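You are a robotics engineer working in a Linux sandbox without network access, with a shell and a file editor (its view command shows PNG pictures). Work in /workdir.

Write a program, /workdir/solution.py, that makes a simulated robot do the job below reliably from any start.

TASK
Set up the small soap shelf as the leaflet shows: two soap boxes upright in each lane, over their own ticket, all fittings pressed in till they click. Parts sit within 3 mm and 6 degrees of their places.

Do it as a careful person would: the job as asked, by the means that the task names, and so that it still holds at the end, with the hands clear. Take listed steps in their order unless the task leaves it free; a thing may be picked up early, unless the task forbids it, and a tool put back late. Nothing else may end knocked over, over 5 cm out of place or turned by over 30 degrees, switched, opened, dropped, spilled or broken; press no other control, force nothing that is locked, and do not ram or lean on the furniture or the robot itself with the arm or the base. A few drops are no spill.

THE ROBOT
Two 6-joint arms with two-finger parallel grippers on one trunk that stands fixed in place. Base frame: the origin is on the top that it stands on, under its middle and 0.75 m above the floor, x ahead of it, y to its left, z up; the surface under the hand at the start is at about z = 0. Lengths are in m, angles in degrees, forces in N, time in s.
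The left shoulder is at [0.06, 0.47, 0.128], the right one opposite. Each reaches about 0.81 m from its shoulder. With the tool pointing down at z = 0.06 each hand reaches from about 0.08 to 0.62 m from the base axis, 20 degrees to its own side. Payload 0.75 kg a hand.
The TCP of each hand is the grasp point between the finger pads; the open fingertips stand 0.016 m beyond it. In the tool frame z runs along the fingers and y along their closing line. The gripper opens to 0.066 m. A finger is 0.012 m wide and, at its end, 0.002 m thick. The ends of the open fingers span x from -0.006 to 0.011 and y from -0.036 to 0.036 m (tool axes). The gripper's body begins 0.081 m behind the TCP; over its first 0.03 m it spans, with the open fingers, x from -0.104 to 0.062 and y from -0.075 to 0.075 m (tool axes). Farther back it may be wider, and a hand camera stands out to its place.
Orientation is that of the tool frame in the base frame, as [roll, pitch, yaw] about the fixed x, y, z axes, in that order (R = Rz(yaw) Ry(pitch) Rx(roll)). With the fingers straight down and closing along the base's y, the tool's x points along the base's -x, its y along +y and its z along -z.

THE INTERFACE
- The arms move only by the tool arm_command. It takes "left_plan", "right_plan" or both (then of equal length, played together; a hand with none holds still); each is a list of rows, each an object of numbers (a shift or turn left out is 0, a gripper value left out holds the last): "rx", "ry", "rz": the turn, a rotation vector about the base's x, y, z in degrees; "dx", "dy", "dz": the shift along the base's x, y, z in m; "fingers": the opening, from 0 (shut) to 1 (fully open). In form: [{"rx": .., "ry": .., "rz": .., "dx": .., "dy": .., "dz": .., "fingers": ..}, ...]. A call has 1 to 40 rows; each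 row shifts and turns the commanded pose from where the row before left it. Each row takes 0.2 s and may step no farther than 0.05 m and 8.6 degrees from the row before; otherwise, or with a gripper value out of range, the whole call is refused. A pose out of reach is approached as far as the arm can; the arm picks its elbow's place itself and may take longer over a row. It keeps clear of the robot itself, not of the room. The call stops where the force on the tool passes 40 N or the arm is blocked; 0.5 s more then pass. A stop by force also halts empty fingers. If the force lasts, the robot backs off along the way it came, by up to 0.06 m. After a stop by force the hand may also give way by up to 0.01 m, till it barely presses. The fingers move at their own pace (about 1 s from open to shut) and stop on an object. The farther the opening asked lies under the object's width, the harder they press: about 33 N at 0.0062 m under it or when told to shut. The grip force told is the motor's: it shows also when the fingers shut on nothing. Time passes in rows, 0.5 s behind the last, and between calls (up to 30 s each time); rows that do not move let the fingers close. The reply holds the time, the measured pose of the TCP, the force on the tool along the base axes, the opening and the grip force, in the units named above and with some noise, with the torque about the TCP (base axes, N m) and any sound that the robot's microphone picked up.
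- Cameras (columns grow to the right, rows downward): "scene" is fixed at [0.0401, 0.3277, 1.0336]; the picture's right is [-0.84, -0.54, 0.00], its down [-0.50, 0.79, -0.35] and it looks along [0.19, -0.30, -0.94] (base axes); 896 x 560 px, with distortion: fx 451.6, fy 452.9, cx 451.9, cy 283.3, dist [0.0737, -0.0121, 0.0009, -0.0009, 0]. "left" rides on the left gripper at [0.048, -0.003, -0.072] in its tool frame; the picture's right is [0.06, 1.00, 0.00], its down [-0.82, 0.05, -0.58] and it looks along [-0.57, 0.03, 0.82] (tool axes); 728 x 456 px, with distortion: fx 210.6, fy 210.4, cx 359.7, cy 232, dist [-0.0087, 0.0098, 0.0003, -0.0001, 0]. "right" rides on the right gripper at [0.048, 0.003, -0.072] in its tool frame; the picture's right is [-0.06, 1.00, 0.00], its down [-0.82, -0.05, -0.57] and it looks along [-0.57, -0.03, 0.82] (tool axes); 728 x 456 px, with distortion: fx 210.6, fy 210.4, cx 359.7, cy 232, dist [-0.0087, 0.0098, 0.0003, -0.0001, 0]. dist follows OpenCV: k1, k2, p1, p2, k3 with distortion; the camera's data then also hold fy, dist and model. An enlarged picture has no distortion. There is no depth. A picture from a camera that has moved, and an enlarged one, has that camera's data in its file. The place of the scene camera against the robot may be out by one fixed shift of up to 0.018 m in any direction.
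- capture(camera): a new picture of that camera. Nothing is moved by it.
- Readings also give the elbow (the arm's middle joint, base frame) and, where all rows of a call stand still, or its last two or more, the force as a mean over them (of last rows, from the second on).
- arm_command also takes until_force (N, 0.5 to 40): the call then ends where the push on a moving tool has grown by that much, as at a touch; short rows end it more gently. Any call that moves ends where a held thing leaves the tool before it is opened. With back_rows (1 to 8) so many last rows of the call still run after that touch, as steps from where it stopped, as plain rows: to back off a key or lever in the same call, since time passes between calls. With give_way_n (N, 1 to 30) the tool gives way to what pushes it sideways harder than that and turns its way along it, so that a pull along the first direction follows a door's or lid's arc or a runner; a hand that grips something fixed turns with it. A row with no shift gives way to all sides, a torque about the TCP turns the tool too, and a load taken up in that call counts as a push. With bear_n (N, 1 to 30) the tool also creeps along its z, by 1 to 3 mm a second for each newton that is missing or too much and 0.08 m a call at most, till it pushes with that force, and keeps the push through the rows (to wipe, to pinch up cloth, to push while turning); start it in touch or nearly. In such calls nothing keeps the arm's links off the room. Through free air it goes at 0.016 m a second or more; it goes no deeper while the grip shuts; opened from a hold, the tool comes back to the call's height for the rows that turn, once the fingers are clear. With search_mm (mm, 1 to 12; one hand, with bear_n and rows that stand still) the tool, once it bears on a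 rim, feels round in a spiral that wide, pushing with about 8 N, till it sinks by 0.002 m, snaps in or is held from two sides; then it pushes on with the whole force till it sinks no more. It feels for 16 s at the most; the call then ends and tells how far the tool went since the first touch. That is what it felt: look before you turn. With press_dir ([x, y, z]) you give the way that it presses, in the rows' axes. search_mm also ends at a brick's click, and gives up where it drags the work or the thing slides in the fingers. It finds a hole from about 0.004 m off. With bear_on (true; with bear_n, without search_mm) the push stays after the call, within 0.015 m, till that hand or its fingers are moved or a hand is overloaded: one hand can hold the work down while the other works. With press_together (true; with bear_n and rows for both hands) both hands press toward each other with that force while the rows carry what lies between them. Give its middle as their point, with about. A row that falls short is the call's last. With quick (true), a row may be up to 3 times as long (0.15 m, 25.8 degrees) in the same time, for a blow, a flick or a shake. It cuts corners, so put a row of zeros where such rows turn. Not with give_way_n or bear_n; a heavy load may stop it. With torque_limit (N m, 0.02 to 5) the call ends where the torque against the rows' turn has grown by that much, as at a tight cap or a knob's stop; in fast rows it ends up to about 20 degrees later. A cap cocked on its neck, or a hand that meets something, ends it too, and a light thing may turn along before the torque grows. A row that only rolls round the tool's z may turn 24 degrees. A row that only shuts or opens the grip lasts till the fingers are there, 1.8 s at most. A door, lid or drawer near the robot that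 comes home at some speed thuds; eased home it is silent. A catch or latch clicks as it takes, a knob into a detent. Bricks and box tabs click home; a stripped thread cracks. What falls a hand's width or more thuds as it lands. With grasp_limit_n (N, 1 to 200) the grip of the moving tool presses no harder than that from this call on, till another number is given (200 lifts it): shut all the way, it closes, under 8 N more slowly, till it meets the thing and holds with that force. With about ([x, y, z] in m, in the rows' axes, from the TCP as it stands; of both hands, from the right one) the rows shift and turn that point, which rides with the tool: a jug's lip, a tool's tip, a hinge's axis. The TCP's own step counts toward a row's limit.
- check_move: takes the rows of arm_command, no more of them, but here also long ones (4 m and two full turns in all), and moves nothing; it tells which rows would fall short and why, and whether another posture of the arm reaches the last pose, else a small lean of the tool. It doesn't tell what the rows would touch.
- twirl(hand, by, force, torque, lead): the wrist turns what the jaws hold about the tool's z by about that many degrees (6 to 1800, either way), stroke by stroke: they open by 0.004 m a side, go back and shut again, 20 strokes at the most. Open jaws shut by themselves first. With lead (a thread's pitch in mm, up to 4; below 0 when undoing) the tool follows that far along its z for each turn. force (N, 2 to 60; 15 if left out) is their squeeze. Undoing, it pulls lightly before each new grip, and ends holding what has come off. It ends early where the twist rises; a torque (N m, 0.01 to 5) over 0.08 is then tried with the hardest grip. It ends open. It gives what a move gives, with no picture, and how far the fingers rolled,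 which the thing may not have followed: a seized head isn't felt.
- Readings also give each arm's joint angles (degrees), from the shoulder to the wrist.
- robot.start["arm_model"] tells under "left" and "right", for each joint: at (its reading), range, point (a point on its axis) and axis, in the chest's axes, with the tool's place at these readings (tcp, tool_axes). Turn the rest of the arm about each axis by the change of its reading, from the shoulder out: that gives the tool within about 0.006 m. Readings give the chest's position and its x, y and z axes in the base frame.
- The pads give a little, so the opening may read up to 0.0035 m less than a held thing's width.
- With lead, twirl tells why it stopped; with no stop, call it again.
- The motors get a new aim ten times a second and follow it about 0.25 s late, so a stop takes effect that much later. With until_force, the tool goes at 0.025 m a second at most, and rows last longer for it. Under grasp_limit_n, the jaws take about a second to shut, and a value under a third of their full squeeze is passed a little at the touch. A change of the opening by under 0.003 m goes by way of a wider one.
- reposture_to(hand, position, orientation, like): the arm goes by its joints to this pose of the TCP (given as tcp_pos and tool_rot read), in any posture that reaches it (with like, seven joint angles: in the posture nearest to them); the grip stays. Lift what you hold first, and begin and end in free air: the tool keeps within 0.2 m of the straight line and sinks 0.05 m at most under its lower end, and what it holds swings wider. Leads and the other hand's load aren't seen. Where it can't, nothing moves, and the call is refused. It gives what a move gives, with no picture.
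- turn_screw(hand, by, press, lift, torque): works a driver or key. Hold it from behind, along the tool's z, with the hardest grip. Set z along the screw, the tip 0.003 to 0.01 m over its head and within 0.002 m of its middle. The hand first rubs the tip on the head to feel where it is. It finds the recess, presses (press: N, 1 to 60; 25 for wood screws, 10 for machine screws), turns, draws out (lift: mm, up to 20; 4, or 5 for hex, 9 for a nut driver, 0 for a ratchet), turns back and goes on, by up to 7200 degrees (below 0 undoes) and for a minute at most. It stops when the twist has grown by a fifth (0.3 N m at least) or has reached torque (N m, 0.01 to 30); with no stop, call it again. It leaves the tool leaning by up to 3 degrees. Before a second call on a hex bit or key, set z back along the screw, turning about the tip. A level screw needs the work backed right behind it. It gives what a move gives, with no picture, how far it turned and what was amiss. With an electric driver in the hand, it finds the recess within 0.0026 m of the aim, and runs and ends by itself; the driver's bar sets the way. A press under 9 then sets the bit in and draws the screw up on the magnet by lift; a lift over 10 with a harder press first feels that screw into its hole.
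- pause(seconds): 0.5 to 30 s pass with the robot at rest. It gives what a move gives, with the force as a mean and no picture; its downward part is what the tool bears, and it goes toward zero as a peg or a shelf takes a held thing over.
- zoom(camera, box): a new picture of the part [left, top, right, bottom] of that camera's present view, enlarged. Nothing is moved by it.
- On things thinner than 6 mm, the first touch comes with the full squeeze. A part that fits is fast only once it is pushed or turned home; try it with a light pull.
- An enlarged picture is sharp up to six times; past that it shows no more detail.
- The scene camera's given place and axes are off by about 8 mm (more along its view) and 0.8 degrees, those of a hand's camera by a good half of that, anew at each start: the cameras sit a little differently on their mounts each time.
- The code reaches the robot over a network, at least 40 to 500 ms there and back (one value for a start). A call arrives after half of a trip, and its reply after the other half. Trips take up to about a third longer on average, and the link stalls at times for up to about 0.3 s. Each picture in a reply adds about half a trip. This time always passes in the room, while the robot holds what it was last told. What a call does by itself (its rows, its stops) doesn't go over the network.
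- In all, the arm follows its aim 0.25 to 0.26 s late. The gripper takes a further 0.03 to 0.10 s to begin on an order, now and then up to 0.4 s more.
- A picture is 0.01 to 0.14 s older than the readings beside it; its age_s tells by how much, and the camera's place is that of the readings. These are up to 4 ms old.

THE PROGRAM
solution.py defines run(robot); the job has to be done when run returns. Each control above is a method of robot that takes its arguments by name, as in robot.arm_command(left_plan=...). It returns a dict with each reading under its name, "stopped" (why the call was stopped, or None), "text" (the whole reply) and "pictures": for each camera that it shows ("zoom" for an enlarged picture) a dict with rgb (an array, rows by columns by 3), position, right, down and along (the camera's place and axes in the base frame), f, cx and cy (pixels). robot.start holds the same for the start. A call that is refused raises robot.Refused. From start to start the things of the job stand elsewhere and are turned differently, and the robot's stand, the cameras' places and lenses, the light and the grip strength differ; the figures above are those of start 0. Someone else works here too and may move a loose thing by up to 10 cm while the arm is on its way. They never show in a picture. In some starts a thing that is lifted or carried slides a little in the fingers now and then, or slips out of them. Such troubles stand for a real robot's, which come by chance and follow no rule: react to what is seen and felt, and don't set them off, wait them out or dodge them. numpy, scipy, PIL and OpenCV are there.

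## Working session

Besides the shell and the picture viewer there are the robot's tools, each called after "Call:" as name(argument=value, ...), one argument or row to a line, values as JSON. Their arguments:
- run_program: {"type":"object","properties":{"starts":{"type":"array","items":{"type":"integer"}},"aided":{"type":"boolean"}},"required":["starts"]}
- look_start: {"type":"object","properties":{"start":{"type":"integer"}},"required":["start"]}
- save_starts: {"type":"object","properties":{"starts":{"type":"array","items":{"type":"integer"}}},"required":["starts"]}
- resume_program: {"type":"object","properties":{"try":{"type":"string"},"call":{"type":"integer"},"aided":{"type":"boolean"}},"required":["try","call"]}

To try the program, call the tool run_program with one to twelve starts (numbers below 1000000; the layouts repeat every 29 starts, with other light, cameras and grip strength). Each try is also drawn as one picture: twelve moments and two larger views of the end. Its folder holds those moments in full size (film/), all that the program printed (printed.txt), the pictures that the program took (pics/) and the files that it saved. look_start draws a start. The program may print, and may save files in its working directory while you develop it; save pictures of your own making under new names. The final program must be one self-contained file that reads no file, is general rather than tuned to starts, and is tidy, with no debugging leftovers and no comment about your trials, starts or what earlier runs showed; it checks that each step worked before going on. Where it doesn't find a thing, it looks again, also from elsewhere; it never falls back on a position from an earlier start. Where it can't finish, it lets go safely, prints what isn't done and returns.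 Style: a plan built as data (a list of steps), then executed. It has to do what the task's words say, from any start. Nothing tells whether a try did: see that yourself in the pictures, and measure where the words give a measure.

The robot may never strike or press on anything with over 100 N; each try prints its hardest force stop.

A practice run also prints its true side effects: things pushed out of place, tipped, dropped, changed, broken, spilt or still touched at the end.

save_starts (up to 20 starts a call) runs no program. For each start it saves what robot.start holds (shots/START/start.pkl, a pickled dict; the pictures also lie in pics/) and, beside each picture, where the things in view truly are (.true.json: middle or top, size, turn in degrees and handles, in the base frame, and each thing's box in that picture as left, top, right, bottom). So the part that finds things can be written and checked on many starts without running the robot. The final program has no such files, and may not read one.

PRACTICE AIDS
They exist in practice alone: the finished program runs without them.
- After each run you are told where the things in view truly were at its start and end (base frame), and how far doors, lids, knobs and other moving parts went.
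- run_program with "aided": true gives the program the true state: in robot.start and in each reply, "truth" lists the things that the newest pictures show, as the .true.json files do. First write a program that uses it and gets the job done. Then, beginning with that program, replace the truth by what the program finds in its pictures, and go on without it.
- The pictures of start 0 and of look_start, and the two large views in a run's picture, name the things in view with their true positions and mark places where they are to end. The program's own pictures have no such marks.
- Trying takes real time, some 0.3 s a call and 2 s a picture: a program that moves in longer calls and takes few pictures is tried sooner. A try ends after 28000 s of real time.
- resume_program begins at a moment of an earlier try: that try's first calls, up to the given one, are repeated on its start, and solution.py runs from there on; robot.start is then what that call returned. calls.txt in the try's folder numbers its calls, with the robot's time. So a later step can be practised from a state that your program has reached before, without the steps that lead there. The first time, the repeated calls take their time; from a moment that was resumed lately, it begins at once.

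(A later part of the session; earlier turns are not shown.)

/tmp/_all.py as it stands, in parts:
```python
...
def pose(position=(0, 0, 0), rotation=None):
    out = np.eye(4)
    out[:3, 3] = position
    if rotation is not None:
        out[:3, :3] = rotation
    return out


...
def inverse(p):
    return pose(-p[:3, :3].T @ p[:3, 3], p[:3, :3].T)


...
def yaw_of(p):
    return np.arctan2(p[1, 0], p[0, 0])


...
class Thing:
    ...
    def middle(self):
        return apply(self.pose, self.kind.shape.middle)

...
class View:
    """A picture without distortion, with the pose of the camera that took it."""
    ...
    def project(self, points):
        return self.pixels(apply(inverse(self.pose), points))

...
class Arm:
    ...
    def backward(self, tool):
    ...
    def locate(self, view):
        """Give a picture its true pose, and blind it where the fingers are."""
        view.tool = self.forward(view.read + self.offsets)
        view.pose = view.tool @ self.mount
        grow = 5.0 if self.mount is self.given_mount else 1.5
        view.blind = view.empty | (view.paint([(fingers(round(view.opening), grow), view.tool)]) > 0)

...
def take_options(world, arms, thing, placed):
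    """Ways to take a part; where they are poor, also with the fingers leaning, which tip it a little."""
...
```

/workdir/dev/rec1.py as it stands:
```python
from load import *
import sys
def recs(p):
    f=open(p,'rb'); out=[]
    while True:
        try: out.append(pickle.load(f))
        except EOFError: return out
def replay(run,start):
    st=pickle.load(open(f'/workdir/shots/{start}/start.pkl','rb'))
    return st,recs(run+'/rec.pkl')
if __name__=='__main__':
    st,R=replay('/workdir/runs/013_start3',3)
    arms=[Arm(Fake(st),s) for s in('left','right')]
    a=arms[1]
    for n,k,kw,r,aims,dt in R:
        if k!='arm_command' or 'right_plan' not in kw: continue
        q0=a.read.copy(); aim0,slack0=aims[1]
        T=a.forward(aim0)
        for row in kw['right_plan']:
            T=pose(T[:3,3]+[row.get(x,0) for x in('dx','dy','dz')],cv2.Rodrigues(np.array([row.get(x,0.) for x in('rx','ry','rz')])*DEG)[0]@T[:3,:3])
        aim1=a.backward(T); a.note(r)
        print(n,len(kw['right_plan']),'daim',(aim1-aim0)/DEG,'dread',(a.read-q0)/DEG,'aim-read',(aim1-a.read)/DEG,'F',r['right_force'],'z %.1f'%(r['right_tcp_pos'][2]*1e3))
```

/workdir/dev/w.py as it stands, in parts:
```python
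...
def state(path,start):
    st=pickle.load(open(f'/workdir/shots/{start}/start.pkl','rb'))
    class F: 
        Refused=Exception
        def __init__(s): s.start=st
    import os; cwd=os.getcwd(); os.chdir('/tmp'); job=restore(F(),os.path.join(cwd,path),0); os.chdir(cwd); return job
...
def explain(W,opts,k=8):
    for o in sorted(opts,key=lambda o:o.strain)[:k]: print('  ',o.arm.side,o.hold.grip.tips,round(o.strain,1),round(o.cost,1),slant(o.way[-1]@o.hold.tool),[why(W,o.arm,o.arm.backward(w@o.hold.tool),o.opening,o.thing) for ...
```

```bash
cd /workdir/runs; grep -n -E "^#|TROUBLE|world|>> call.*(pop|thud|stopped)" 019_start8/log.txt | cut -c1-220 | tail -42; echo; grep -n -A75 "^#9 " 019_start16/log.txt | cut -c1-200 | head -10
```

```text
91:#7 call 191 t=408 the front fence at -84, -36 mm on the base left final from [389.7 349.5 13.5] tips (0, 0, 11) slant 0/0
107:#8 call 210 t=475 the front fence at 0, -36 mm on the base left final from [414.1 182.6 13.5] tips (0, 0, 11) slant 5/5
124:#9 call 229 t=512 the front fence at 84, -36 mm on the base left RELAY to [220.0 -20.0 0.0] from [384.7 547.5 13.5] tips (-12, 0, 11) slant 30/30
137:#10 call 246 t=443 the front fence at 84, -36 mm on the base right final from [220.0 -20.0 13.5] tips (0, 0, 11) slant 0/0
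152:#11 call 264 t=555 the lavender box at -84, -18.6 mm on the base left final from [138.9 65.1 25.9] tips (0, 0, 38) slant 0/0
168:#12 call 285 t=590 the olive box at 0, -18.6 mm on the base right final from [418.1 -293.4 25.9] tips (0, 0, 38) slant 0/0
174:    >> call 295 arm_command stopped in row 9 (right hand): the held thing left the tool; the commanded pose is now the 
175:  TROUBLE at call 295: stopped in row 9 (right hand): the held thing left the tool; open 0.0 tips [416.0 -248.4 165.4]
176:  world: wanting [] [('olive box', '[423.7 -286.0 25.9]', 'up')]
177:#13 call 305 t=670 the olive box at 0, -18.6 mm on the base right final from [423.7 -286.0 25.9] tips (0, 0, 38) slant 0/0
184:  TROUBLE at call 315: the olive box has slid in the fingers; open 29.0 tips [326.4 -35.2 119.8]
196:#14 call 329 t=720 the orange box at 84, -18.6 mm on the base right final from [218.6 -263.7 25.9] tips (0, 0, 38) slant 5/5
212:#15 call 349 t=628 the lavender box at -84, 13.5 mm on the base left final from [190.6 -139.2 25.9] tips (0, 0, 38) slant 20/23
229:#16 call 372 t=759 the olive box at 0, 13.5 mm on the base right final from [512.8 -275.6 25.9] tips (0, 0, 38) slant 10/16
246:#17 call 394 t=844 the orange box at 84, 13.5 mm on the base right final from [256.2 -362.0 25.9] tips (0, 0, 38) slant 0/12
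264:#18 call 416 t=811 the back stop at -84, 44.4 mm on the base left final from [369.6 267.8 28.0] tips (0, 7.5, 29) slant 5/5
281:#19 call 436 t=919 the back stop at 0, 44.4 mm on the base left RELAY to [140.0 60.0 0.0] from [541.0 318.4 28.0] tips (14, -12.5, 40) slant 5/5
294:#20 call 454 t=885 the back stop at 0, 44.4 mm on the base right final from [140.0 60.0 28.0] tips (0, 7.5, 29) slant 5/5
317:#21 call 480 t=968 the back stop at 84, 44.4 mm on the base left RELAY to [140.0 -180.0 0.0] from [644.0 391.3 28.0] tips (-14, -12.5, 40) slant 30/30
330:#22 call 498 t=1015 the back stop at 84, 44.4 mm on the base right final from [140.0 -180.0 28.0] tips (0, 7.5, 29) slant 0/0
344:#23 call 515 t=1055 the lavender ticket at -84, -64.7 mm on the base left final from [331.7 184.6 15.5] tips (0, 1, 12) slant 0/0
360:#24 call 534 t=1089 the olive ticket at 0, -64.7 mm on the base right final from [166.4 -64.8 15.5] tips (0, 1, 12) slant 0/0
377:#25 call 554 t=1160 the orange ticket at 84, -64.7 mm on the base right final from [468.1 -163.3 15.5] tips (0, 1, 12) slant 0/0
394:  TROUBLE at call 573: no flag can be brought to its place; open 66.0 tips [281.9 -123.0 70.0]
395:  world: wanting [] []
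396:  TROUBLE at call 583: no flag can be brought to its place; open 66.0 tips [395.5 -53.3 176.7]
397:  world: wanting [] []
398:  TROUBLE at call 593: no flag can be brought to its place; open 66.0 tips [395.7 -51.7 176.9]
399:  world: wanting [] []
400:  TROUBLE at call 603: no flag can be brought to its place; open 66.0 tips [396.1 -51.9 175.5]
401:  world: wanting [] []
402:  TROUBLE at call 613: no flag can be brought to its place; open 66.0 tips [396.5 -52.5 174.7]
403:  world: wanting [] []
404:  TROUBLE at call 623: no flag can be brought to its place; open 66.0 tips [395.0 -52.0 175.8]
405:  world: wanting [] []
406:  TROUBLE at call 633: no flag can be brought to its place; open 66.0 tips [396.3 -51.2 177.0]
407:  world: wanting [] []
408:  TROUBLE at call 643: no flag can be brought to its place; open 66.0 tips [396.0 -51.9 175.7]
409:  world: wanting [] []
410:  TROUBLE at call 653: no flag can be brought to its place; open 66.0 tips [397.2 -51.5 175.7]
411:  world: wanting [] []
412:  TROUBLE at call 663: no flag can be brought to its place; open 66.0 tips [396.8 -51.0 171.0]

133:#9 call 234 t=460 the lavender box at -84, -18.6 mm on the base left final from [210.4 34.9 25.9] tips (0, 0, 38) slant 0/0
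134-  seen 0.85 179 [-1.5 0.5 -0.2 0.1 0.6 -0.2] | true-mine [-1.0 0.3 0.3] yaw 0.4 tilt 0 vs 0.6
135-    at [0.1 -0.3 4.0] [0.1 -0.1 0.1] F [1.8 1.0 2.0] 
136-    at [0.8 0.8 1.2] [-0.0 -0.3 0.1] F [1.7 0.7 2.2] 
137-    at [0.8 -0.6 0.7] [-0.1 -0.1 -0.1] F [0.5 0.3 2.2] 
138-    at [0.7 -0.7 -0.2] [-0.0 -0.2 -0.1] F [1.1 -0.0 2.4] 
139-  gripped 29.3 of 30 F 33.3
140-  held 0.98 169 [1.5 -0.1 0.3 -0.4 -0.8 -0.4] open 29.3 | true-mine [-0.3 0.4 1.1] yaw 0.5 tilt 1 vs 0.7
141-  base 0.80 556 [0.0 -0.4 -0.2 -0.1 -0.1 -0.1]
142-    at [-0.5 -0.7 -1.4] [-0.3 0.3 0.0] F [0.4 1.5 1.9] 
```

View /workdir/runs/019_start8/film.png

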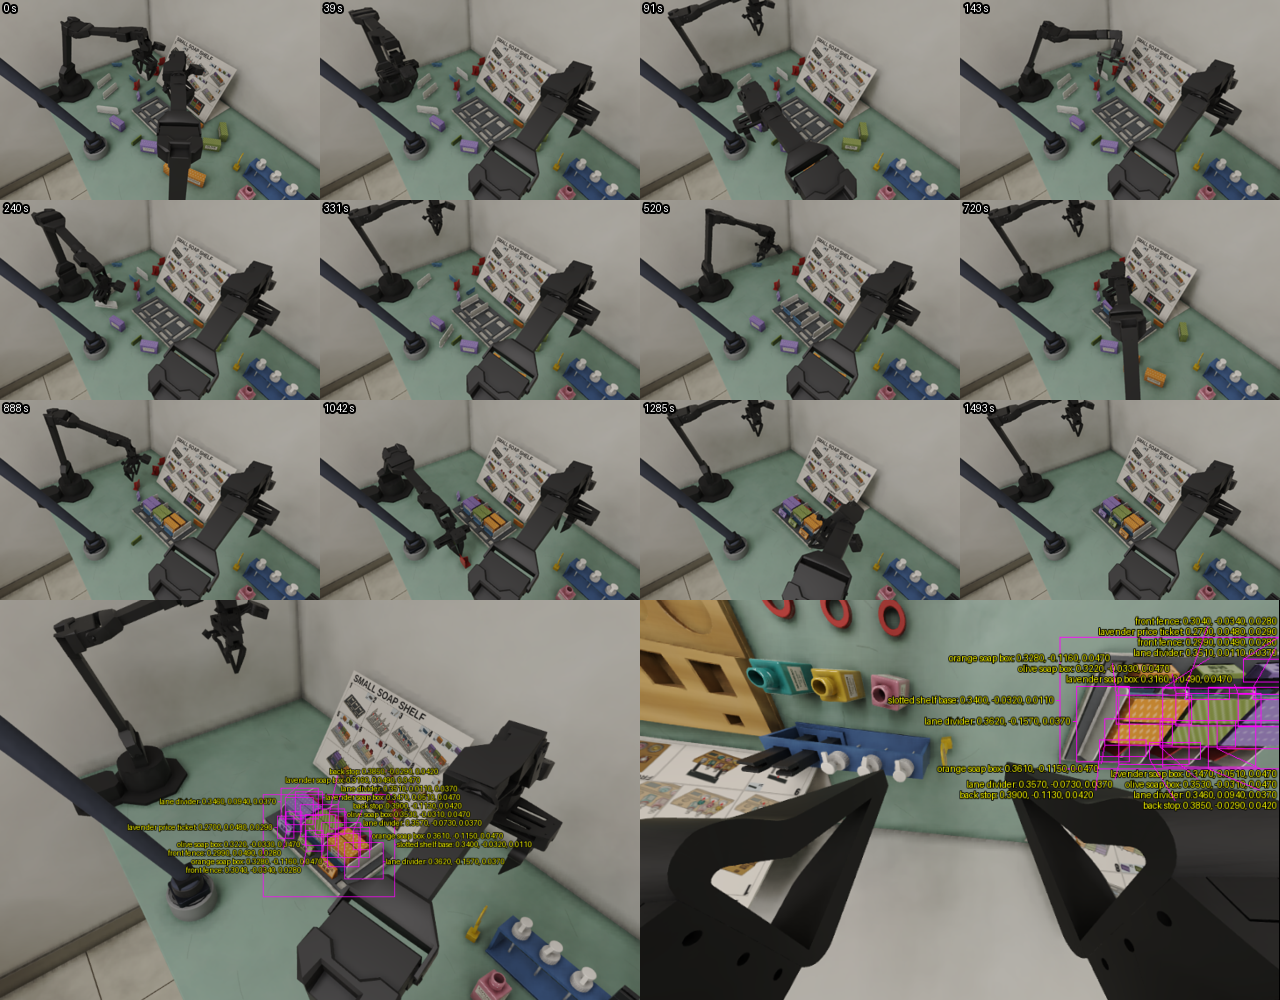

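```bash
cd /workdir/dev; cat > t38.py <<'E'
from w import *
job=state('../runs/019_start8/state554.pkl',8); W=job.world
f=[t for t in W.things if t.kind is FLAG][0]; print(f.middle,yaw_of(f.pose)/DEG)
c=W.clutter; d=np.linalg.norm(c[:,:2]-f.middle[:2],axis=1); print(len(c),[(r,(d<r).sum(),c[d<r,2].max(initial=0)) for r in(.03,.04,.05,.06,.08,.1)])
o=take_options(W,job.arms,f,f.pose); print(len(o)); explain(W,o,14)
import matplotlib
E
python3 t38.py; grep -n -A70 "^#1[2-9] .*lavender box at -84, 13.5" ../runs/019_start16/log.txt | cut -c1-200 | head -90
```

```text
[ 0.43 -0.42  0.05] 14.499999999999998
26040 [(0.03, np.int64(0), np.float32(0.0)), (0.04, np.int64(86), np.float32(0.145)), (0.05, np.int64(439), np.float32(0.145)), (0.06, np.int64(860), np.float32(0.145)), (0.08, np.int64(1758), np.float32(0.145)), (0.1, np.int64(2496), np.float32(0.145))]
83
   right (0, 0, 36) 0.0 inf 0 [[('clutter', -18)], []]
   right (0, 0, 36) 0.0 inf 5 [[('clutter', -18)], []]
   right (0, 0, 36) 0.0 inf 5 [[('clutter', -18)], []]
   right (0, 0, 36) 0.1 inf 10 [[('clutter', -15)], []]
   right (0, 0, 36) 0.1 inf 10 [[('clutter', -17)], []]
   right (0, 0, 36) 0.2 inf 15 [[('clutter', -9)], []]
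   right (0, 0, 36) 0.2 inf 15 [[('clutter', -12)], []]
   right (0, 0, 36) 0.4 inf 20 [[('clutter', -8)], []]
   right (0, 0, 36) 0.4 inf 20 [[('clutter', -11)], []]
   right (0, 0, 36) 0.9 inf 30 [[('clutter', -4)], []]
   right (0, 0, 36) 1.4 inf 8 [[('clutter', -12)], [('clutter', 1)]]
   right (0, 0, 36) 1.4 inf 8 [[('clutter', -23)], [('clutter', -9)]]
   right (0, 0, 36) 1.4 inf 9 [[('clutter', -11)], [('clutter', 1)]]
   right (0, 0, 36) 1.4 inf 9 [[('clutter', -12)], [('clutter', 1)]]
199:#13 call 323 t=603 the lavender box at -84, 13.5 mm on the base right RELAY to [180.0 -20.0 0.0] from [507.6 -286.0 25.9] tips (0, 0, 38) slant 0/0
200-  seen 0.96 202 [0.3 -0.8 -0.2 -0.3 0.3 -0.7] | true-mine [4.6 -1.4 0.3] yaw 0.5 tilt 0 vs 0.4
201-    at [-1.6 -0.2 2.2] [0.0 -0.0 0.1] F [0.4 1.0 2.4] 
202-    at [-1.5 0.8 0.1] [-0.0 -0.1 0.4] F [-1.7 1.2 2.1] 
203-    at [0.8 1.4 -0.4] [0.0 -0.0 0.1] F [-0.4 1.3 2.2] 
204-  gripped 29.3 of 30 F 32.6
205-  held 0.98 166 [0.1 -0.1 -0.8 -0.1 -0.3 -0.4] open 29.3 | true-mine [-1.7 -1.2 0.4] yaw 0.7 tilt 1 vs 0.6
206-    at [-0.4 -0.3 1.5] [0.0 0.2 -0.0] F [-1.6 0.2 1.3] 
207-    at [-0.6 -0.5 1.7] [0.0 0.3 -0.1] F [-1.5 0.7 6.7] 
208-    at [-1.0 -0.4 9.6] [0.1 0.5 0.0] F [1.4 -1.6 20.7] 
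209-    at [-1.3 -0.3 9.5] [0.1 0.7 0.0] F [0.6 -1.0 20.2] 
210-    at [-1.3 -0.3 9.5] [0.2 1.0 0.0] F [-0.4 -1.3 21.6] 
211-    at [-1.4 -0.2 9.4] [0.1 1.1 0.0] F [-1.9 0.0 25.9] 
212-  TROUBLE at call 339: the lavender box does not come down as it should; open 29.3 tips [179.7 -17.7 47.0]
213-  held 0.99 174 [-1.4 -0.1 -9.4 -0.2 1.2 0.0] open 29.3 | true-mine [-0.0 -3.0 -0.4] yaw 0.1 tilt 1 vs 1.3
214-  TROUBLE at call 343: the lavender box has slid in the fingers; open 29.3 tips [183.0 -179.4 84.4]
215-  held 0.99 173 [0.2 -0.0 -0.4 0.0 -0.3 -0.0] open 29.3 | true-mine [0.3 -3.2 0.6] yaw 0.3 tilt 1 vs 0.3
216-    at [0.8 -0.5 -0.7] [-0.0 0.2 -0.1] F [-0.6 -0.3 1.8] 
217-    at [0.1 1.3 -0.3] [0.0 -0.4 0.1] F [-0.1 0.1 1.6] 
218-    at [-1.4 0.2 -0.3] [0.3 0.0 0.1] F [0.2 1.0 10.0] 
219-    at [-1.5 0.1 -0.3] [0.3 0.1 0.1] F [-2.1 0.7 11.0] 
220-    at [-1.5 0.2 -0.3] [0.3 0.1 0.1] F [0.6 0.6 10.8] 
221-    at [-1.4 0.2 -0.3] [0.3 0.1 0.1] F [-1.5 -0.2 -0.6] released
222:#14 call 353 t=676 the lavender box at -84, 13.5 mm on the base right RELAY to [180.0 20.0 0.0] from [180.0 -180.0 25.9] tips (0, 0, 38) slant 0/0
223-  seen 0.97 203 [1.5 1.1 -0.1 -0.2 0.2 0.1] | true-mine [0.2 -3.4 0.2] yaw 0.1 tilt 0 vs 0.3
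224-    at [0.0 -1.2 1.2] [0.0 -0.1 -0.0] F [-0.1 0.3 1.9] 
225-    at [0.1 -0.3 0.6] [0.0 -0.1 0.1] F [-0.6 0.0 1.7] 
226-    at [0.1 1.0 0.1] [-0.0 -0.0 0.0] F [-0.8 0.2 2.9] 
227-  gripped 29.3 of 30 F 33.2
228-    >> call 362 arm_command stopped in row 11 (right hand): the held thing left the tool; the commanded pose is now th : thud
229-  TROUBLE at call 362: stopped in row 11 (right hand): the held thing left the tool; open 0.0 tips [187.8 -10.5 157.9]
230-  world: wanting [] [('lavender box', '[230.8 -144.2 14.8]', 'LYING')]
231-  TROUBLE at call 372: no lavender box can be brought to its place; open 66.0 tips [170.7 10.3 152.9]
232-  world: wanting [] [('lavender box', '[230.8 -144.2 14.8]', 'LYING')]
233-  TROUBLE at call 382: no lavender box can be brought to its place; open 66.0 tips [170.2 11.9 152.6]
234-  world: wanting [] [('lavender box', '[230.8 -144.2 14.8]', 'LYING')]
235-  TROUBLE at call 392: no lavender box can be brought to its place; open 66.0 tips [170.6 13.1 153.0]
236-  world: wanting [] [('lavender box', '[230.8 -144.2 14.8]', 'LYING')]
237-  TROUBLE at call 402: no lavender box can be brought to its place; open 66.0 tips [171.4 9.9 152.3]
238-  world: wanting [] [('lavender box', '[230.8 -144.2 14.8]', 'LYING')]
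239-  TROUBLE at call 412: no lavender box can be brought to its place; open 66.0 tips [170.5 11.0 153.6]
240-  world: wanting [] [('lavender box', '[230.8 -144.2 14.8]', 'LYING')]
241-  TROUBLE at call 422: no lavender box can be brought to its place; open 66.0 tips [167.0 13.5 151.2]
242-  world: wanting [] [('lavender box', '[230.8 -144.2 14.8]', 'LYING')]
243-  TROUBLE at call 432: no lavender box can be brought to its place; open 66.0 tips [169.4 11.0 154.6]Traceback (most recent call last):
  File "/workdir/dev/t38.py", line 6, in <module>
    import matplotlib
ModuleNotFoundError: No module named 'matplotlib'
```

```bash
cd /workdir/runs; grep -B22 -A12 -E "TROUBLE" 019_start17/log.txt | cut -c1-190
```

```text
#3 call 116 t=252 the divider at 42, 14 mm on the base left final from [277.6 360.1 23.0] tips (0, 0, 18) slant 20/20
  seen 0.95 227 [0.8 1.3 -0.1 0.0 0.5 0.5] | true-mine [-1.1 -1.3 0.1] yaw -0.2 tilt 0 vs 0.5
    at [0.8 -0.6 1.3] [-0.0 -0.0 0.0] F [1.1 1.1 2.7] 
    at [-0.2 -0.9 0.6] [-0.1 0.1 0.3] F [-0.2 0.7 2.3] 
    at [0.3 0.2 0.6] [-0.1 0.1 0.3] F [-0.1 1.0 2.9] 
  gripped 1.9 of 3 F 29.5
  held 0.84 123 [0.4 -0.6 0.1 -0.7 0.1 0.5] open 1.9 | true-mine [-0.5 -2.1 0.7] yaw -0.0 tilt 1 vs 2.1
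  base 0.70 422 [-0.1 -0.2 -1.1 0.0 0.1 -0.1]
    at [-0.1 0.2 0.2] [-0.2 0.0 0.0] F [9.5 6.2 -0.9] 
    at [-0.6 -0.3 1.2] [0.2 -0.1 0.0] F [8.8 5.9 -0.8] 
    at [0.2 -0.9 2.2] [0.4 -0.2 0.0] F [-5.1 -2.4 2.4] 
    >> call 130 arm_command  : snap
    at [0.1 -0.8 1.1] [-0.3 -0.6 0.1] F [0.1 1.5 7.9] 
    at [0.0 -0.8 1.2] [-0.3 -0.6 0.1] F [0.5 2.0 2.8] 
    at [0.0 -1.1 1.0] [-0.4 -0.6 0.1] F [-2.0 -1.2 -1.5] released
#4 call 133 t=284 the divider at 126, 14 mm on the base left RELAY to [140.0 60.0 0.0] from [246.5 225.4 23.0] tips (0, 0, 18) slant 0/0
  seen 0.95 218 [-0.6 -0.3 -0.2 -0.4 0.0 -0.5] | true-mine [-0.4 0.2 0.2] yaw -0.2 tilt 0 vs 0.4
    at [-0.1 -0.2 -0.1] [0.2 0.0 -0.1] F [0.8 0.8 2.8] 
    at [-0.5 0.5 0.4] [0.1 -0.0 -0.0] F [1.4 -0.1 2.0] 
    at [-0.9 0.3 0.1] [0.1 0.1 0.0] F [0.9 0.6 2.0] 
  gripped 1.9 of 3 F 30.3
  held 0.88 152 [1.2 1.4 -11.5 7.8 -2.6 -0.7] open 1.9 | true-mine [-1.1 4.8 1.7] yaw 1.4 tilt 1 vs 8.4
  TROUBLE at call 143: the divider has slid in the fingers; open 1.9 tips [139.1 63.2 57.1]
  held 0.84 145 [-0.1 -0.1 -0.2 0.2 -0.1 0.1] open 1.9 | true-mine [0.0 5.5 0.9] yaw 0.2 tilt 8 vs 0.3
    at [0.1 -0.2 0.4] [-0.0 -0.0 0.1] F [1.3 -0.0 1.7] 
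    at [0.3 0.1 0.2] [-0.1 -0.0 -0.1] F [-0.1 -1.0 1.9] 
    at [0.8 0.4 0.1] [0.1 -0.2 -0.1] F [-1.1 -1.7 7.1] 
    at [1.0 0.5 -0.1] [0.1 -0.3 -0.1] F [-0.0 -0.5 7.0] 
    at [1.0 0.5 -0.2] [0.1 -0.3 -0.1] F [-0.9 -1.7 5.3] 
    at [1.2 0.8 -0.3] [0.3 -0.3 -0.2] F [2.5 0.9 0.0] released
#5 call 153 t=326 the divider at 126, 14 mm on the base left RELAY to [140.0 60.0 0.0] from [180.0 300.0 23.0] tips (0, 0, 18) slant 0/0
  seen 0.94 218 [-1.1 4.8 -0.1 -0.2 0.2 0.5] | true-mine [-0.2 0.9 0.1] yaw -0.2 tilt 0 vs 0.3
    at [-2.0 0.3 0.7] [-0.1 0.2 -0.1] F [0.8 -0.4 2.9] 
    at [0.0 -0.5 0.7] [-0.1 0.1 -0.2] F [-0.3 0.7 2.3] 
    at [0.5 -0.3 0.5] [0.2 -0.2 0.2] F [0.4 0.1 2.8] 
--
  held 0.83 60 [-2.9 -0.2 -3.1 0.5 4.1 -0.3] open 1.9 | true-mine [0.4 -0.2 3.9] yaw 0.7 tilt 1 vs 3.9
  base 0.83 399 [-0.3 -0.5 -1.2 -0.2 0.1 0.3]
    at [0.0 2.3 1.4] [0.1 -0.3 0.1] F [-3.8 -2.7 0.7] 
    at [-0.2 0.1 -1.3] [0.1 0.2 0.1] F [-2.2 -0.5 0.4] 
    at [0.2 -0.7 0.3] [-0.0 0.0 0.0] F [0.8 1.0 1.9] 
    at [1.4 -0.8 1.9] [0.1 -0.2 -0.0] F [2.5 1.9 4.7] 
    >> call 223 arm_command  : snap
    at [1.8 -0.6 -1.7] [0.3 -0.5 -0.2] F [5.8 5.3 3.9] 
    at [1.8 -0.5 -2.0] [0.3 -0.5 -0.1] F [-3.7 -1.2 2.4] 
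    at [1.9 -0.1 -2.0] [0.4 -0.5 -0.1] F [1.3 1.3 -0.2] released
#9 call 226 t=454 the front fence at 84, -36 mm on the base left final from [230.9 490.4 13.5] tips (0, 0, 11) slant 15/15
  seen 0.94 133 [-2.0 1.9 -0.1 0.0 0.0 -1.4] | far
    at [0.2 -0.1 0.8] [0.1 -0.1 -0.7] F [-1.0 0.1 2.6] 
    at [-0.2 0.6 0.5] [-0.1 0.1 -0.0] F [-0.5 0.6 3.0] 
    at [0.1 -0.5 -0.2] [0.0 0.1 0.1] F [0.0 0.6 3.4] 
  gripped 1.9 of 3 F 30.3
  held 0.78 45 [1.6 0.4 -0.1 -0.2 -0.2 -0.7] open 1.9 | far
  base 0.81 468 [0.5 -1.2 -0.9 -0.0 0.0 0.1]
    at [-1.3 0.7 6.4] [0.4 -0.6 -0.0] F [7.6 5.7 0.2] 
    at [-0.2 -0.5 -0.6] [0.2 -0.0 -0.1] F [-6.3 -4.4 -0.3] 
    at [0.1 -0.9 -1.6] [-0.1 0.1 0.0] F [0.1 -0.0 0.6] 
    at [2.5 0.2 6.5] [0.2 -0.5 -0.0] F [-0.2 0.8 8.7] 
  TROUBLE at call 240: the front fence has met the rim of its slot; open 1.9 tips [386.0 -43.3 30.4]
  held 0.86 49 [0.5 -0.0 -0.1 -0.3 0.2 0.0] open 1.9 | far
  base 0.76 451 [0.7 -1.3 -0.8 -0.0 -0.1 0.1]
    at [1.2 -0.2 11.0] [0.9 -1.3 -0.1] F [5.7 4.0 0.1] 
    at [1.7 0.5 -5.2] [-0.2 0.2 -0.1] F [-8.8 -6.2 -1.4] 
    at [-0.1 1.0 0.5] [-0.4 0.8 0.2] F [-7.4 -5.9 -0.9] 
    at [-1.8 0.5 -3.7] [-0.4 0.9 0.3] F [2.8 1.6 1.8] 
    at [0.5 0.3 2.2] [-0.4 0.5 -0.2] F [-4.0 -2.6 1.5] 
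    at [-1.5 0.4 -1.3] [-0.6 0.9 0.1] F [-8.5 -5.7 -0.4] 
    at [2.1 0.4 2.2] [-0.2 0.3 0.0] F [-2.2 -0.4 0.0] 
    at [1.9 0.5 6.2] [-0.1 -0.4 -0.1] F [3.4 3.1 11.9] 
    at [0.9 0.0 3.3] [-0.1 -0.3 -0.1] F [5.3 3.0 12.3] 
    at [0.4 0.0 3.1] [0.4 -0.0 -0.2] F [2.1 -0.8 16.3] 
--
    at [-0.4 -1.2 0.2] [0.1 -0.1 -0.1] F [-0.3 0.5 1.5] 
    at [0.4 0.1 1.1] [0.1 -0.1 -0.1] F [0.2 -0.2 7.5] 
    at [0.4 0.1 1.0] [0.1 -0.1 -0.1] F [-1.7 0.2 8.7] 
    at [0.4 0.1 1.1] [0.0 -0.1 0.1] F [-4.0 -3.9 2.1] 
    at [-0.4 -1.0 1.2] [-0.2 0.1 0.1] F [-1.7 -2.1 -2.2] released
  check 0.86 | true-mine [-1.0 0.6 0.0] yaw 0.0 tilt 0 vs 0.0
#12 call 301 t=553 the olive box at 0, -18.6 mm on the base right final from [471.5 -271.9 25.9] tips (0, 0, 38) slant 20/20
  seen 0.93 130 [-1.5 0.5 0.0 0.0 0.0 -0.4] | true-mine [1.6 0.7 0.0] yaw -0.3 tilt 0 vs 0.0
    at [0.8 -0.5 3.0] [0.1 0.1 -0.2] F [-1.3 0.9 1.9] 
    at [-0.5 -0.1 0.5] [0.1 0.0 -0.4] F [-0.6 2.5 1.8] 
    at [0.3 -0.9 -2.3] [-0.0 -0.1 -0.0] F [-0.5 2.5 1.6] 
  gripped 29.2 of 30 F 30.2
  held 0.85 86 [-1.9 0.1 -1.5 -0.2 1.3 0.5] open 29.2 | true-mine [1.2 -0.3 0.6] yaw 0.5 tilt 5 vs 4.9
  base 0.67 428 [-0.6 -0.4 -0.6 0.0 -0.1 -0.1]
    at [1.5 1.2 2.2] [0.2 0.3 -0.2] F [9.6 -7.7 -2.3] 
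    at [0.1 -0.1 0.7] [-0.2 -0.0 0.0] F [10.4 -8.2 -3.5] 
    at [0.4 -0.1 1.2] [-0.3 -0.4 0.3] F [-3.6 2.4 1.6] 
    at [-0.9 -0.0 1.6] [-0.0 -0.2 0.0] F [-1.9 1.4 1.8] 
    at [-0.8 0.8 5.7] [0.1 0.3 0.3] F [0.3 4.5 14.5] 
    at [-0.8 0.9 5.6] [0.1 0.3 0.3] F [0.9 0.1 10.4] 
    at [-0.5 0.9 5.4] [0.2 0.2 0.2] F [4.0 -4.6 8.3] 
    at [-0.4 0.8 5.4] [0.4 0.1 0.0] F [-6.9 5.0 17.9] 
  TROUBLE at call 320: the olive box does not come down as it should; open 29.2 tips [403.7 46.5 62.6]
  held 0.78 80 [-1.6 0.0 -3.0 -0.0 2.2 0.3] open 29.2 | true-mine [1.0 -0.1 -2.0] yaw -0.5 tilt 4 vs 5.8
  base 0.72 463 [-0.3 -0.4 -0.4 0.0 -0.1 -0.1]
    at [-0.8 -0.6 3.8] [0.3 0.1 0.2] F [10.2 -7.6 -3.6] 
    at [0.7 -0.6 -2.8] [-0.4 -0.3 -0.1] F [1.2 -1.4 -0.1] 
    at [0.0 1.7 1.3] [0.2 -0.0 -0.3] F [8.8 -6.1 -3.4] 
    at [1.7 0.2 -3.1] [-0.2 -0.6 -0.0] F [8.8 -7.4 -3.8] 
    at [-0.7 0.0 0.3] [-0.1 -0.5 -0.1] F [-3.4 2.6 2.2] 
    at [-1.6 -1.2 -0.5] [-0.1 0.4 0.2] F [-11.8 9.2 -0.4] 
    at [-0.8 -1.3 3.4] [-0.0 0.1 0.4] F [2.0 -1.5 -4.5] 
    at [0.7 1.5 -1.0] [0.2 0.1 -0.2] F [-11.4 8.9 -0.2] 
    at [-0.3 0.9 1.7] [0.3 0.5 0.0] F [-7.5 4.8 -1.8] 
    at [-0.6 -0.1 3.2] [0.3 0.7 -0.2] F [-9.0 8.5 2.3] 
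--
    at [0.4 -0.2 -0.7] [-0.1 -0.2 0.2] F [-0.2 0.6 3.8] 
    at [0.0 -0.1 -0.2] [-0.1 -0.2 0.0] F [-0.8 1.2 3.5] 
    at [-1.0 -0.3 -0.8] [-0.1 0.5 -0.3] F [-0.6 1.1 2.8] 
  gripped 29.2 of 30 F 29.5
  held 0.98 165 [-1.0 0.3 0.3 -0.0 0.2 -0.1] open 29.2 | true-mine [0.1 -0.3 1.6] yaw 0.2 tilt 1 vs 0.6
  base 0.86 514 [0.3 -0.1 -0.2 0.1 0.1 -0.2]
    at [0.3 0.4 3.0] [-0.2 -0.6 0.1] F [-1.8 2.5 1.3] 
    at [-0.5 -0.7 0.8] [-0.6 -0.5 0.0] F [-1.1 1.6 1.2] 
    at [-0.7 0.4 -0.8] [-0.3 -0.3 -0.1] F [-1.1 0.8 0.6] 
    at [0.6 0.4 -0.8] [-0.1 -0.2 -0.3] F [-2.0 1.9 0.0] 
    at [0.5 1.2 -0.5] [0.0 -0.1 -0.2] F [-1.9 0.8 1.1] 
    at [0.3 1.2 -0.8] [0.0 -0.0 -0.1] F [2.1 -2.1 8.3] 
    at [0.3 1.2 -0.8] [0.0 -0.0 0.0] F [2.0 -1.7 5.6] 
    at [-0.2 0.8 -0.6] [0.0 0.1 0.0] F [0.8 -1.3 -0.7] released
  check 0.87 | true-mine [-1.0 1.6 0.0] yaw 0.0 tilt 0 vs 0.0
#14 call 363 t=679 the lavender box at -84, 13.5 mm on the base right RELAY to [180.0 -20.0 0.0] from [322.5 -159.6 25.9] tips (0, 0, 38) slant 0/0
  seen 0.94 184 [-0.8 -1.0 -0.1 -0.0 -0.1 -0.9] | true-mine [0.3 -0.0 0.2] yaw 0.2 tilt 0 vs 0.1
    at [-0.3 2.1 0.5] [0.2 0.0 -0.2] F [-1.3 1.3 3.0] 
    at [-0.4 0.2 0.2] [0.2 -0.1 -0.1] F [-0.4 1.2 1.9] 
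    at [-0.4 0.3 0.1] [-0.0 0.4 -0.1] F [-1.2 0.4 2.8] 
  gripped 29.2 of 30 F 30.1
    >> call 372 arm_command stopped in row 2 (right hand): the held thing left the tool; the commanded pose is now the 
  TROUBLE at call 372: stopped in row 2 (right hand): the held thing left the tool; open 0.0 tips [321.2 -159.9 87.8]
  world: wanting [] [('lavender box', '[325.4 -186.9 25.9]', 'up')]
#15 call 382 t=719 the lavender box at -84, 13.5 mm on the base right RELAY to [180.0 -20.0 0.0] from [325.4 -186.9 25.9] tips (-12, 0, 38) slant 15/15
  seen 0.69 97 [-0.3 -1.3 0.4 0.0 -0.1 -0.0] | true-mine [-0.1 9.7 3.7] yaw 0.3 tilt 32 vs 0.1
    at [0.8 1.5 0.6] [-0.1 0.0 -0.2] F [-1.0 0.5 3.0] 
    at [0.2 0.1 -0.0] [-0.3 -0.0 -0.0] F [-1.2 1.2 3.3] 
    at [-0.0 -0.1 -0.1] [-0.1 0.0 -0.0] F [-0.8 0.7 2.6] 
  gripped 37.8 of 30 F 27.6
  TROUBLE at call 390: the fingers did not close on the lavender box; open 37.8 tips [312.7 -188.8 38.7]
  world: wanting [] [('lavender box', '[318.5 -165.7 25.9]', 'up')]
#16 call 401 t=792 the lavender box at -84, 13.5 mm on the base right RELAY to [180.0 -20.0 0.0] from [318.5 -165.7 25.9] tips (0, 0, 38) slant 0/0
  seen 0.99 207 [0.3 -0.6 -0.2 0.1 -0.3 -0.9] | true-mine [0.5 0.4 0.2] yaw 0.2 tilt 0 vs 0.3
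    at [-0.9 0.8 0.3] [-0.1 -0.1 -0.1] F [-0.5 1.7 2.6] 
    at [0.2 -0.7 0.4] [0.1 0.1 0.2] F [-0.4 0.4 2.2] 
    at [-0.4 -0.1 0.1] [-0.1 -0.0 0.2] F [-1.2 0.8 2.5] 
  gripped 29.2 of 30 F 30.1
  held 0.99 170 [-1.1 -0.2 -0.4 -0.6 0.0 -0.0] open 29.2 | true-mine [0.0 -0.4 2.2] yaw 0.4 tilt 0 vs 0.6
    at [0.1 1.6 1.0] [-0.1 -0.0 -0.3] F [-2.0 0.6 1.1] 
    at [-0.4 0.6 1.3] [-0.1 -0.0 -0.1] F [-1.0 0.9 1.9] 
    at [0.2 0.2 -1.3] [-0.1 -0.0 -0.1] F [-1.4 1.5 2.4] 
    at [0.6 -0.2 -2.1] [-0.1 -0.0 -0.1] F [-1.8 1.8 9.5] 
--
    at [0.4 0.2 -4.4] [-0.2 -0.6 -0.3] F [10.3 -3.7 -0.2] 
    at [-0.4 -0.3 -0.7] [-0.2 -0.8 -0.1] F [10.7 -3.6 -0.7] 
    at [-1.0 -0.2 4.9] [0.2 -0.1 -0.0] F [-1.3 -2.6 12.3] 
    at [0.8 -1.0 3.4] [-0.9 0.4 -0.8] F [-2.9 1.8 9.1] 
    >> call 638 arm_command  : snap
    at [0.8 -0.9 -0.6] [-1.7 0.9 -0.8] F [-5.8 6.6 11.9] 
    at [0.6 -1.0 -0.7] [-1.8 0.9 -0.6] F [-6.3 4.3 9.8] 
    at [0.8 -2.1 -2.9] [-1.8 0.8 -0.5] F [-3.5 1.1 0.8] released
#28 call 641 t=1214 the orange ticket at 84, -64.7 mm on the base left final from [450.5 290.7 15.5] tips (0, 1, 12) slant 20/20
  seen 1.00 122 [1.0 -0.4 -0.3 0.1 -0.0 0.4] | far
    at [-0.7 -1.1 -0.4] [-0.1 -0.3 0.1] F [0.4 0.5 2.1] 
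    at [-0.8 0.8 -0.6] [-0.1 0.2 0.3] F [-1.1 1.3 3.1] 
    at [-0.7 0.8 -0.6] [-0.1 0.2 0.1] F [-0.8 0.1 2.6] 
  gripped 52.9 of 54 F 30.1
  held 1.00 48 [-0.2 1.4 0.5 0.6 -0.1 0.2] open 52.9 | far
  base 0.69 503 [-0.4 0.4 -1.0 0.1 -0.1 -0.0]
    at [0.3 0.9 4.7] [0.4 -0.9 0.1] F [9.1 3.9 -0.4] 
    at [-0.0 0.7 0.8] [0.4 -1.1 0.1] F [9.4 3.8 0.6] 
    at [-0.6 1.0 -1.0] [0.0 0.0 0.2] F [-7.8 -3.9 -0.4] 
    at [0.9 0.8 6.8] [0.5 -0.3 -0.1] F [-1.7 -1.8 14.7] 
    at [0.6 0.4 6.3] [-0.1 -0.6 0.3] F [-0.5 0.5 18.3] 
    >> call 658 arm_command stopped in row 2 (left hand): the force on the tool passed its limit at 40 N (the readings 
  TROUBLE at call 658: stopped in row 2 (left hand): the force on the tool passed its limit at 40 N (the readings are from after the stop); open 52.9 tips [358.6 -37.8 28.4]
  held 0.94 45 [0.3 0.0 0.2 -0.0 -0.1 0.1] open 52.9 | far
  base 0.72 523 [-0.3 0.2 -1.0 0.1 -0.1 0.0]
    at [-0.2 0.3 3.8] [0.0 -0.2 -0.2] F [-3.5 -2.0 1.0] 
    at [-1.0 0.2 -1.7] [-0.2 0.3 0.0] F [-9.4 -3.4 -1.3] 
    at [-0.3 1.2 -1.4] [0.0 0.1 -0.0] F [2.8 2.2 2.2] 
    at [-0.1 0.2 7.7] [0.0 -0.1 0.3] F [-4.4 -2.5 8.4] 
    at [-0.3 -0.1 4.8] [-0.3 -0.3 0.6] F [-2.5 1.5 10.6] 
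    >> call 668 arm_command  : snap
    at [-0.3 0.0 1.4] [-1.1 -0.6 1.0] F [-0.1 4.9 13.4] 
    at [-0.3 -0.0 1.1] [-1.3 -0.6 0.9] F [-5.3 -0.2 7.5] 
    at [1.9 1.3 5.7] [-1.2 -1.0 1.0] F [-1.2 -1.0 -0.8] released
#29 call 671 t=1256 the flag at 134, -65 mm on the base right final from [580.4 -262.2 51.9] tips (0, 0, 36) slant 5/5
  seen 0.92 127 [1.1 0.3 -0.0 0.0 0.2 0.1] | no truth
    at [-0.3 0.9 2.8] [0.4 0.4 0.2] F [-4.4 8.9 0.5] 
    at [-0.3 1.4 4.3] [1.2 0.3 0.2] F [-2.5 8.2 0.9] 
    at [-0.9 -1.1 -4.2] [-0.5 -0.1 -0.2] F [4.1 -9.6 -0.8] 
    at [0.1 0.1 0.1] [-0.5 -0.1 -0.2] F [3.3 -8.8 -1.7] 
    at [0.8 0.4 0.2] [-0.2 0.0 -0.2] F [-1.7 3.2 2.3] 
  gripped 4.9 of 6 F 30.3
  held 0.71 72 [1.6 -0.5 -0.2 -0.9 -1.6 -0.2] open 4.9 | no truth
  base 0.75 293 [-0.4 -0.0 -0.4 -0.1 0.1 -0.0]
    at [0.9 1.1 1.0] [-0.1 -0.1 -0.2] F [-2.5 0.5 2.3] 
    at [-0.1 1.6 -2.0] [0.2 0.2 0.0] F [-1.1 1.0 1.2] 
    at [0.1 -0.4 -0.4] [-0.2 -0.2 0.3] F [5.5 -4.1 -1.0] 
    at [-0.3 0.1 0.9] [-0.1 -0.1 -0.1] F [-0.3 1.3 2.1] 
    at [-1.2 0.8 7.9] [0.4 0.4 0.0] F [1.6 0.9 18.4] 
    at [-1.4 1.0 7.9] [0.7 0.7 0.3] F [0.7 0.5 19.5] 
    at [-1.3 1.0 7.9] [0.7 0.7 0.3] F [0.1 -1.6 21.7] 
    at [-0.9 0.6 7.4] [0.7 0.6 0.5] F [0.2 0.5 22.2] 
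    at [2.0 -0.3 5.3] [0.6 0.1 0.4] F [-0.2 1.3 26.2] 
  TROUBLE at call 693: the flag does not click; open 4.9 tips [357.5 -89.0 54.8]
  held 0.69 60 [-9.0 -0.0 1.5 -0.2 12.2 -0.1] open 4.9 | no truth
  TROUBLE at call 697: the flag has slid in the fingers; open 4.9 tips [359.8 -89.3 104.7]
  held 0.72 63 [-0.4 0.2 0.1 -0.0 0.5 -0.0] open 4.9 | no truth
  base 0.86 441 [-0.3 -0.0 -0.2 -0.1 0.0 -0.1]
    at [-0.7 1.0 0.1] [0.1 -0.3 -0.1] F [-0.5 0.8 2.5] 
    at [-0.0 -0.5 -0.1] [-0.2 0.1 -0.1] F [-1.0 0.8 2.1] 
    at [0.1 0.6 4.9] [-0.2 0.2 -0.1] F [0.2 -0.2 11.2] 
    at [0.8 0.7 4.4] [0.0 0.3 0.1] F [-0.8 -0.8 19.7] 
    >> call 705 arm_command  : snap
    at [1.7 -0.5 -1.0] [-0.1 -0.1 0.4] F [-2.6 0.5 17.0] 
    at [1.7 -0.8 -1.2] [-0.1 -0.2 0.5] F [-2.9 2.6 12.3] 
    at [1.5 -1.4 -1.3] [-0.2 -0.2 0.8] F [-0.5 -0.1 -1.2] released
  inspect the divider at -126, 14 mm on the base 0.68
  inspect the divider at -42, 14 mm on the base 0.83
```

```bash
cd /workdir/runs; for r in 01[1-9]_*; do awk -v r=$r '/^#/{h=$0} /TROUBLE.*left the tool|thud/{print r, substr(h,1,110), "|", substr($0,1,140)}' $r/log.txt; done; echo; for r in 01[7-9]_*; do awk -v r=$r '/^#/{h=$5" "$6; n=$1} /^  held/{s=$0; gsub(/[\[\]]/,"",s); split(s,a," "); if (a[6]<-3.5) print r,n,h,substr($0,1,130)}' $r/log.txt; done
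```

```text
017_start2 #11 call 293 t=575 the orange box at 84, -18 mm on the base right final from [211.0 -245.6 26.0] tips (0, 0, 3 |   TROUBLE at call 301: the right arm stopped: stopped in row 8 (right hand): the held thing left the tool; the commanded pose is now the mea
019_start16 #10 call 255 t=368 the olive box at 0, -18.6 mm on the base right final from [125.0 -121.2 25.9] tips (0, 0, 3 |   TROUBLE at call 265: stopped in row 2 (right hand): the held thing left the tool; open 0.0 tips [125.4 -120.0 86.1]
019_start16 #14 call 353 t=676 the lavender box at -84, 13.5 mm on the base right RELAY to [180.0 20.0 0.0] from [180.0 -1 |     >> call 362 arm_command stopped in row 11 (right hand): the held thing left the tool; the commanded pose is now th : thud
019_start16 #14 call 353 t=676 the lavender box at -84, 13.5 mm on the base right RELAY to [180.0 20.0 0.0] from [180.0 -1 |   TROUBLE at call 362: stopped in row 11 (right hand): the held thing left the tool; open 0.0 tips [187.8 -10.5 157.9]
019_start17 #14 call 363 t=679 the lavender box at -84, 13.5 mm on the base right RELAY to [180.0 -20.0 0.0] from [322.5 - |   TROUBLE at call 372: stopped in row 2 (right hand): the held thing left the tool; open 0.0 tips [321.2 -159.9 87.8]
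019_start8 #12 call 285 t=590 the olive box at 0, -18.6 mm on the base right final from [418.1 -293.4 25.9] tips (0, 0, 3 |   TROUBLE at call 295: stopped in row 9 (right hand): the held thing left the tool; open 0.0 tips [416.0 -248.4 165.4]

017_start0 #5 the divider   held 0.81 112 [-0.0 -0.8 -4.1 0.1 -0.1 -0.3] open 1.7 | true-mine [-0.6 0.8 0.1] yaw 0.2 tilt 0 vs 0.2
017_start0 #13 the lavender   held 0.99 92 [-4.7 -0.1 -6.2 -0.0 3.0 -0.3] open 29.3 | true-mine [-0.8 -1.2 1.5] yaw 0.6 tilt 12 vs 11.7
017_start0 #14 the lavender   held 0.97 89 [-0.1 -0.2 -5.5 -0.1 0.8 -0.2] open 29.3 | true-mine [-0.9 -0.2 1.7] yaw 0.2 tilt 11 vs 10.9
017_start1 #21 the olive   held 1.00 52 [-0.1 1.5 -3.8 -0.1 0.2 -0.5] open 52.8 | far
017_start2 #14 the olive   held 0.79 64 [-1.3 0.1 -4.1 -0.3 0.9 0.0] open 29.2 | true-mine [0.4 -0.3 2.0] yaw -0.7 tilt 12 vs 12.4
018_start3 #23 the orange   held 0.60 60 [0.7 -4.5 -11.6 -4.0 -0.6 0.3] open 52.8 | far
018_start5 #8 the front   held 0.82 69 [3.8 -0.0 -5.8 0.2 -3.2 0.6] open 1.8 | true-mine [-2.6 1.3 6.9] yaw -0.3 tilt 1 vs 2.8
018_start5 #29 the orange   held 1.00 60 [0.1 4.1 -5.9 17.0 -0.0 0.1] open 52.8 | far
018_start5 #31 the flag   held 0.94 92 [0.0 -0.1 -4.4 0.1 -6.7 -0.6] open 4.8 | no truth
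018_start6 #26 the olive   held 0.98 61 [-0.4 1.6 -6.0 13.4 0.4 0.2] open 52.9 | far
019_start16 #13 the lavender   held 0.99 174 [-1.4 -0.1 -9.4 -0.2 1.2 0.0] open 29.3 | true-mine [-0.0 -3.0 -0.4] yaw 0.1 tilt 1 vs 1.3
019_start17 #4 the divider   held 0.88 152 [1.2 1.4 -11.5 7.8 -2.6 -0.7] open 1.9 | true-mine [-1.1 4.8 1.7] yaw 1.4 tilt 1 vs 8.4
019_start8 #13 the olive   held 0.86 144 [0.0 0.4 -7.8 0.2 0.5 -0.1] open 29.0 | true-mine [-0.7 -0.3 1.9] yaw -0.0 tilt 0 vs 0.3awk: fatal: cannot open file `011_start0/log.txt' for reading: No such file or directory
```

```bash
cd /workdir/runs/019_start16; ls pics | sed -n '150,175p' | tr '\n' ' '; ls pics | wc -l; ls film
```

```text
390_right.png 399_right.json 399_right.png 411_right.json 411_right.png 413_right.json 413_right.png 415_right.json 415_right.png 417_right.json 417_right.png 422_right.json 422_right.png 424_right.json 424_right.png 426_right.json 426_right.png 428_right.json 428_right.png 432_right.json 432_right.png 435_right.json 435_right.png 437_right.json 437_right.png 439_right.json 208
00_0s.png
01_28s.png
02_64s.png
03_87s.png
04_125s.png
05_214s.png
06_266s.png
07_368s.png
08_457s.png
09_571s.png
10_801s.png
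11_887s.png
```

```bash
cd /workdir/dev; cat > t39.py <<'E'
from w import *
run='/workdir/runs/019_start16'; job=state('../runs/019_start16/state353.pkl',16)
out=[]
for f in sorted(glob.glob(run+'/pics/*.json'))[-32:-28]:
    a=job.arms['right' in f]; v=View(pic(f[:-5]),a.gains); v.read=a.backward(v.pose@inverse(a.given_mount)); v.arm=a; v.opening=66; a.locate(v)
    c=np.int32(v.project(np.array([.231,-.145,.015]))); im=cv2.getRectSubPix(np.uint8(np.clip(v.rgb*1.4,0,255)),(100,100),tuple(map(float,c))); out.append(cv2.resize(im,None,fx=4,fy=4,interpolation=cv2.INTER_CUBIC))
a=np.hstack(out); b=cv2.imread(run+'/v09a.jpg')[:,:,::-1]; b=cv2.resize(b,(1600,1002))
cv2.imwrite('m.png',np.vstack([a,b])[:,:,::-1])
E
python3 t39.py
```

```text
(no output)
```

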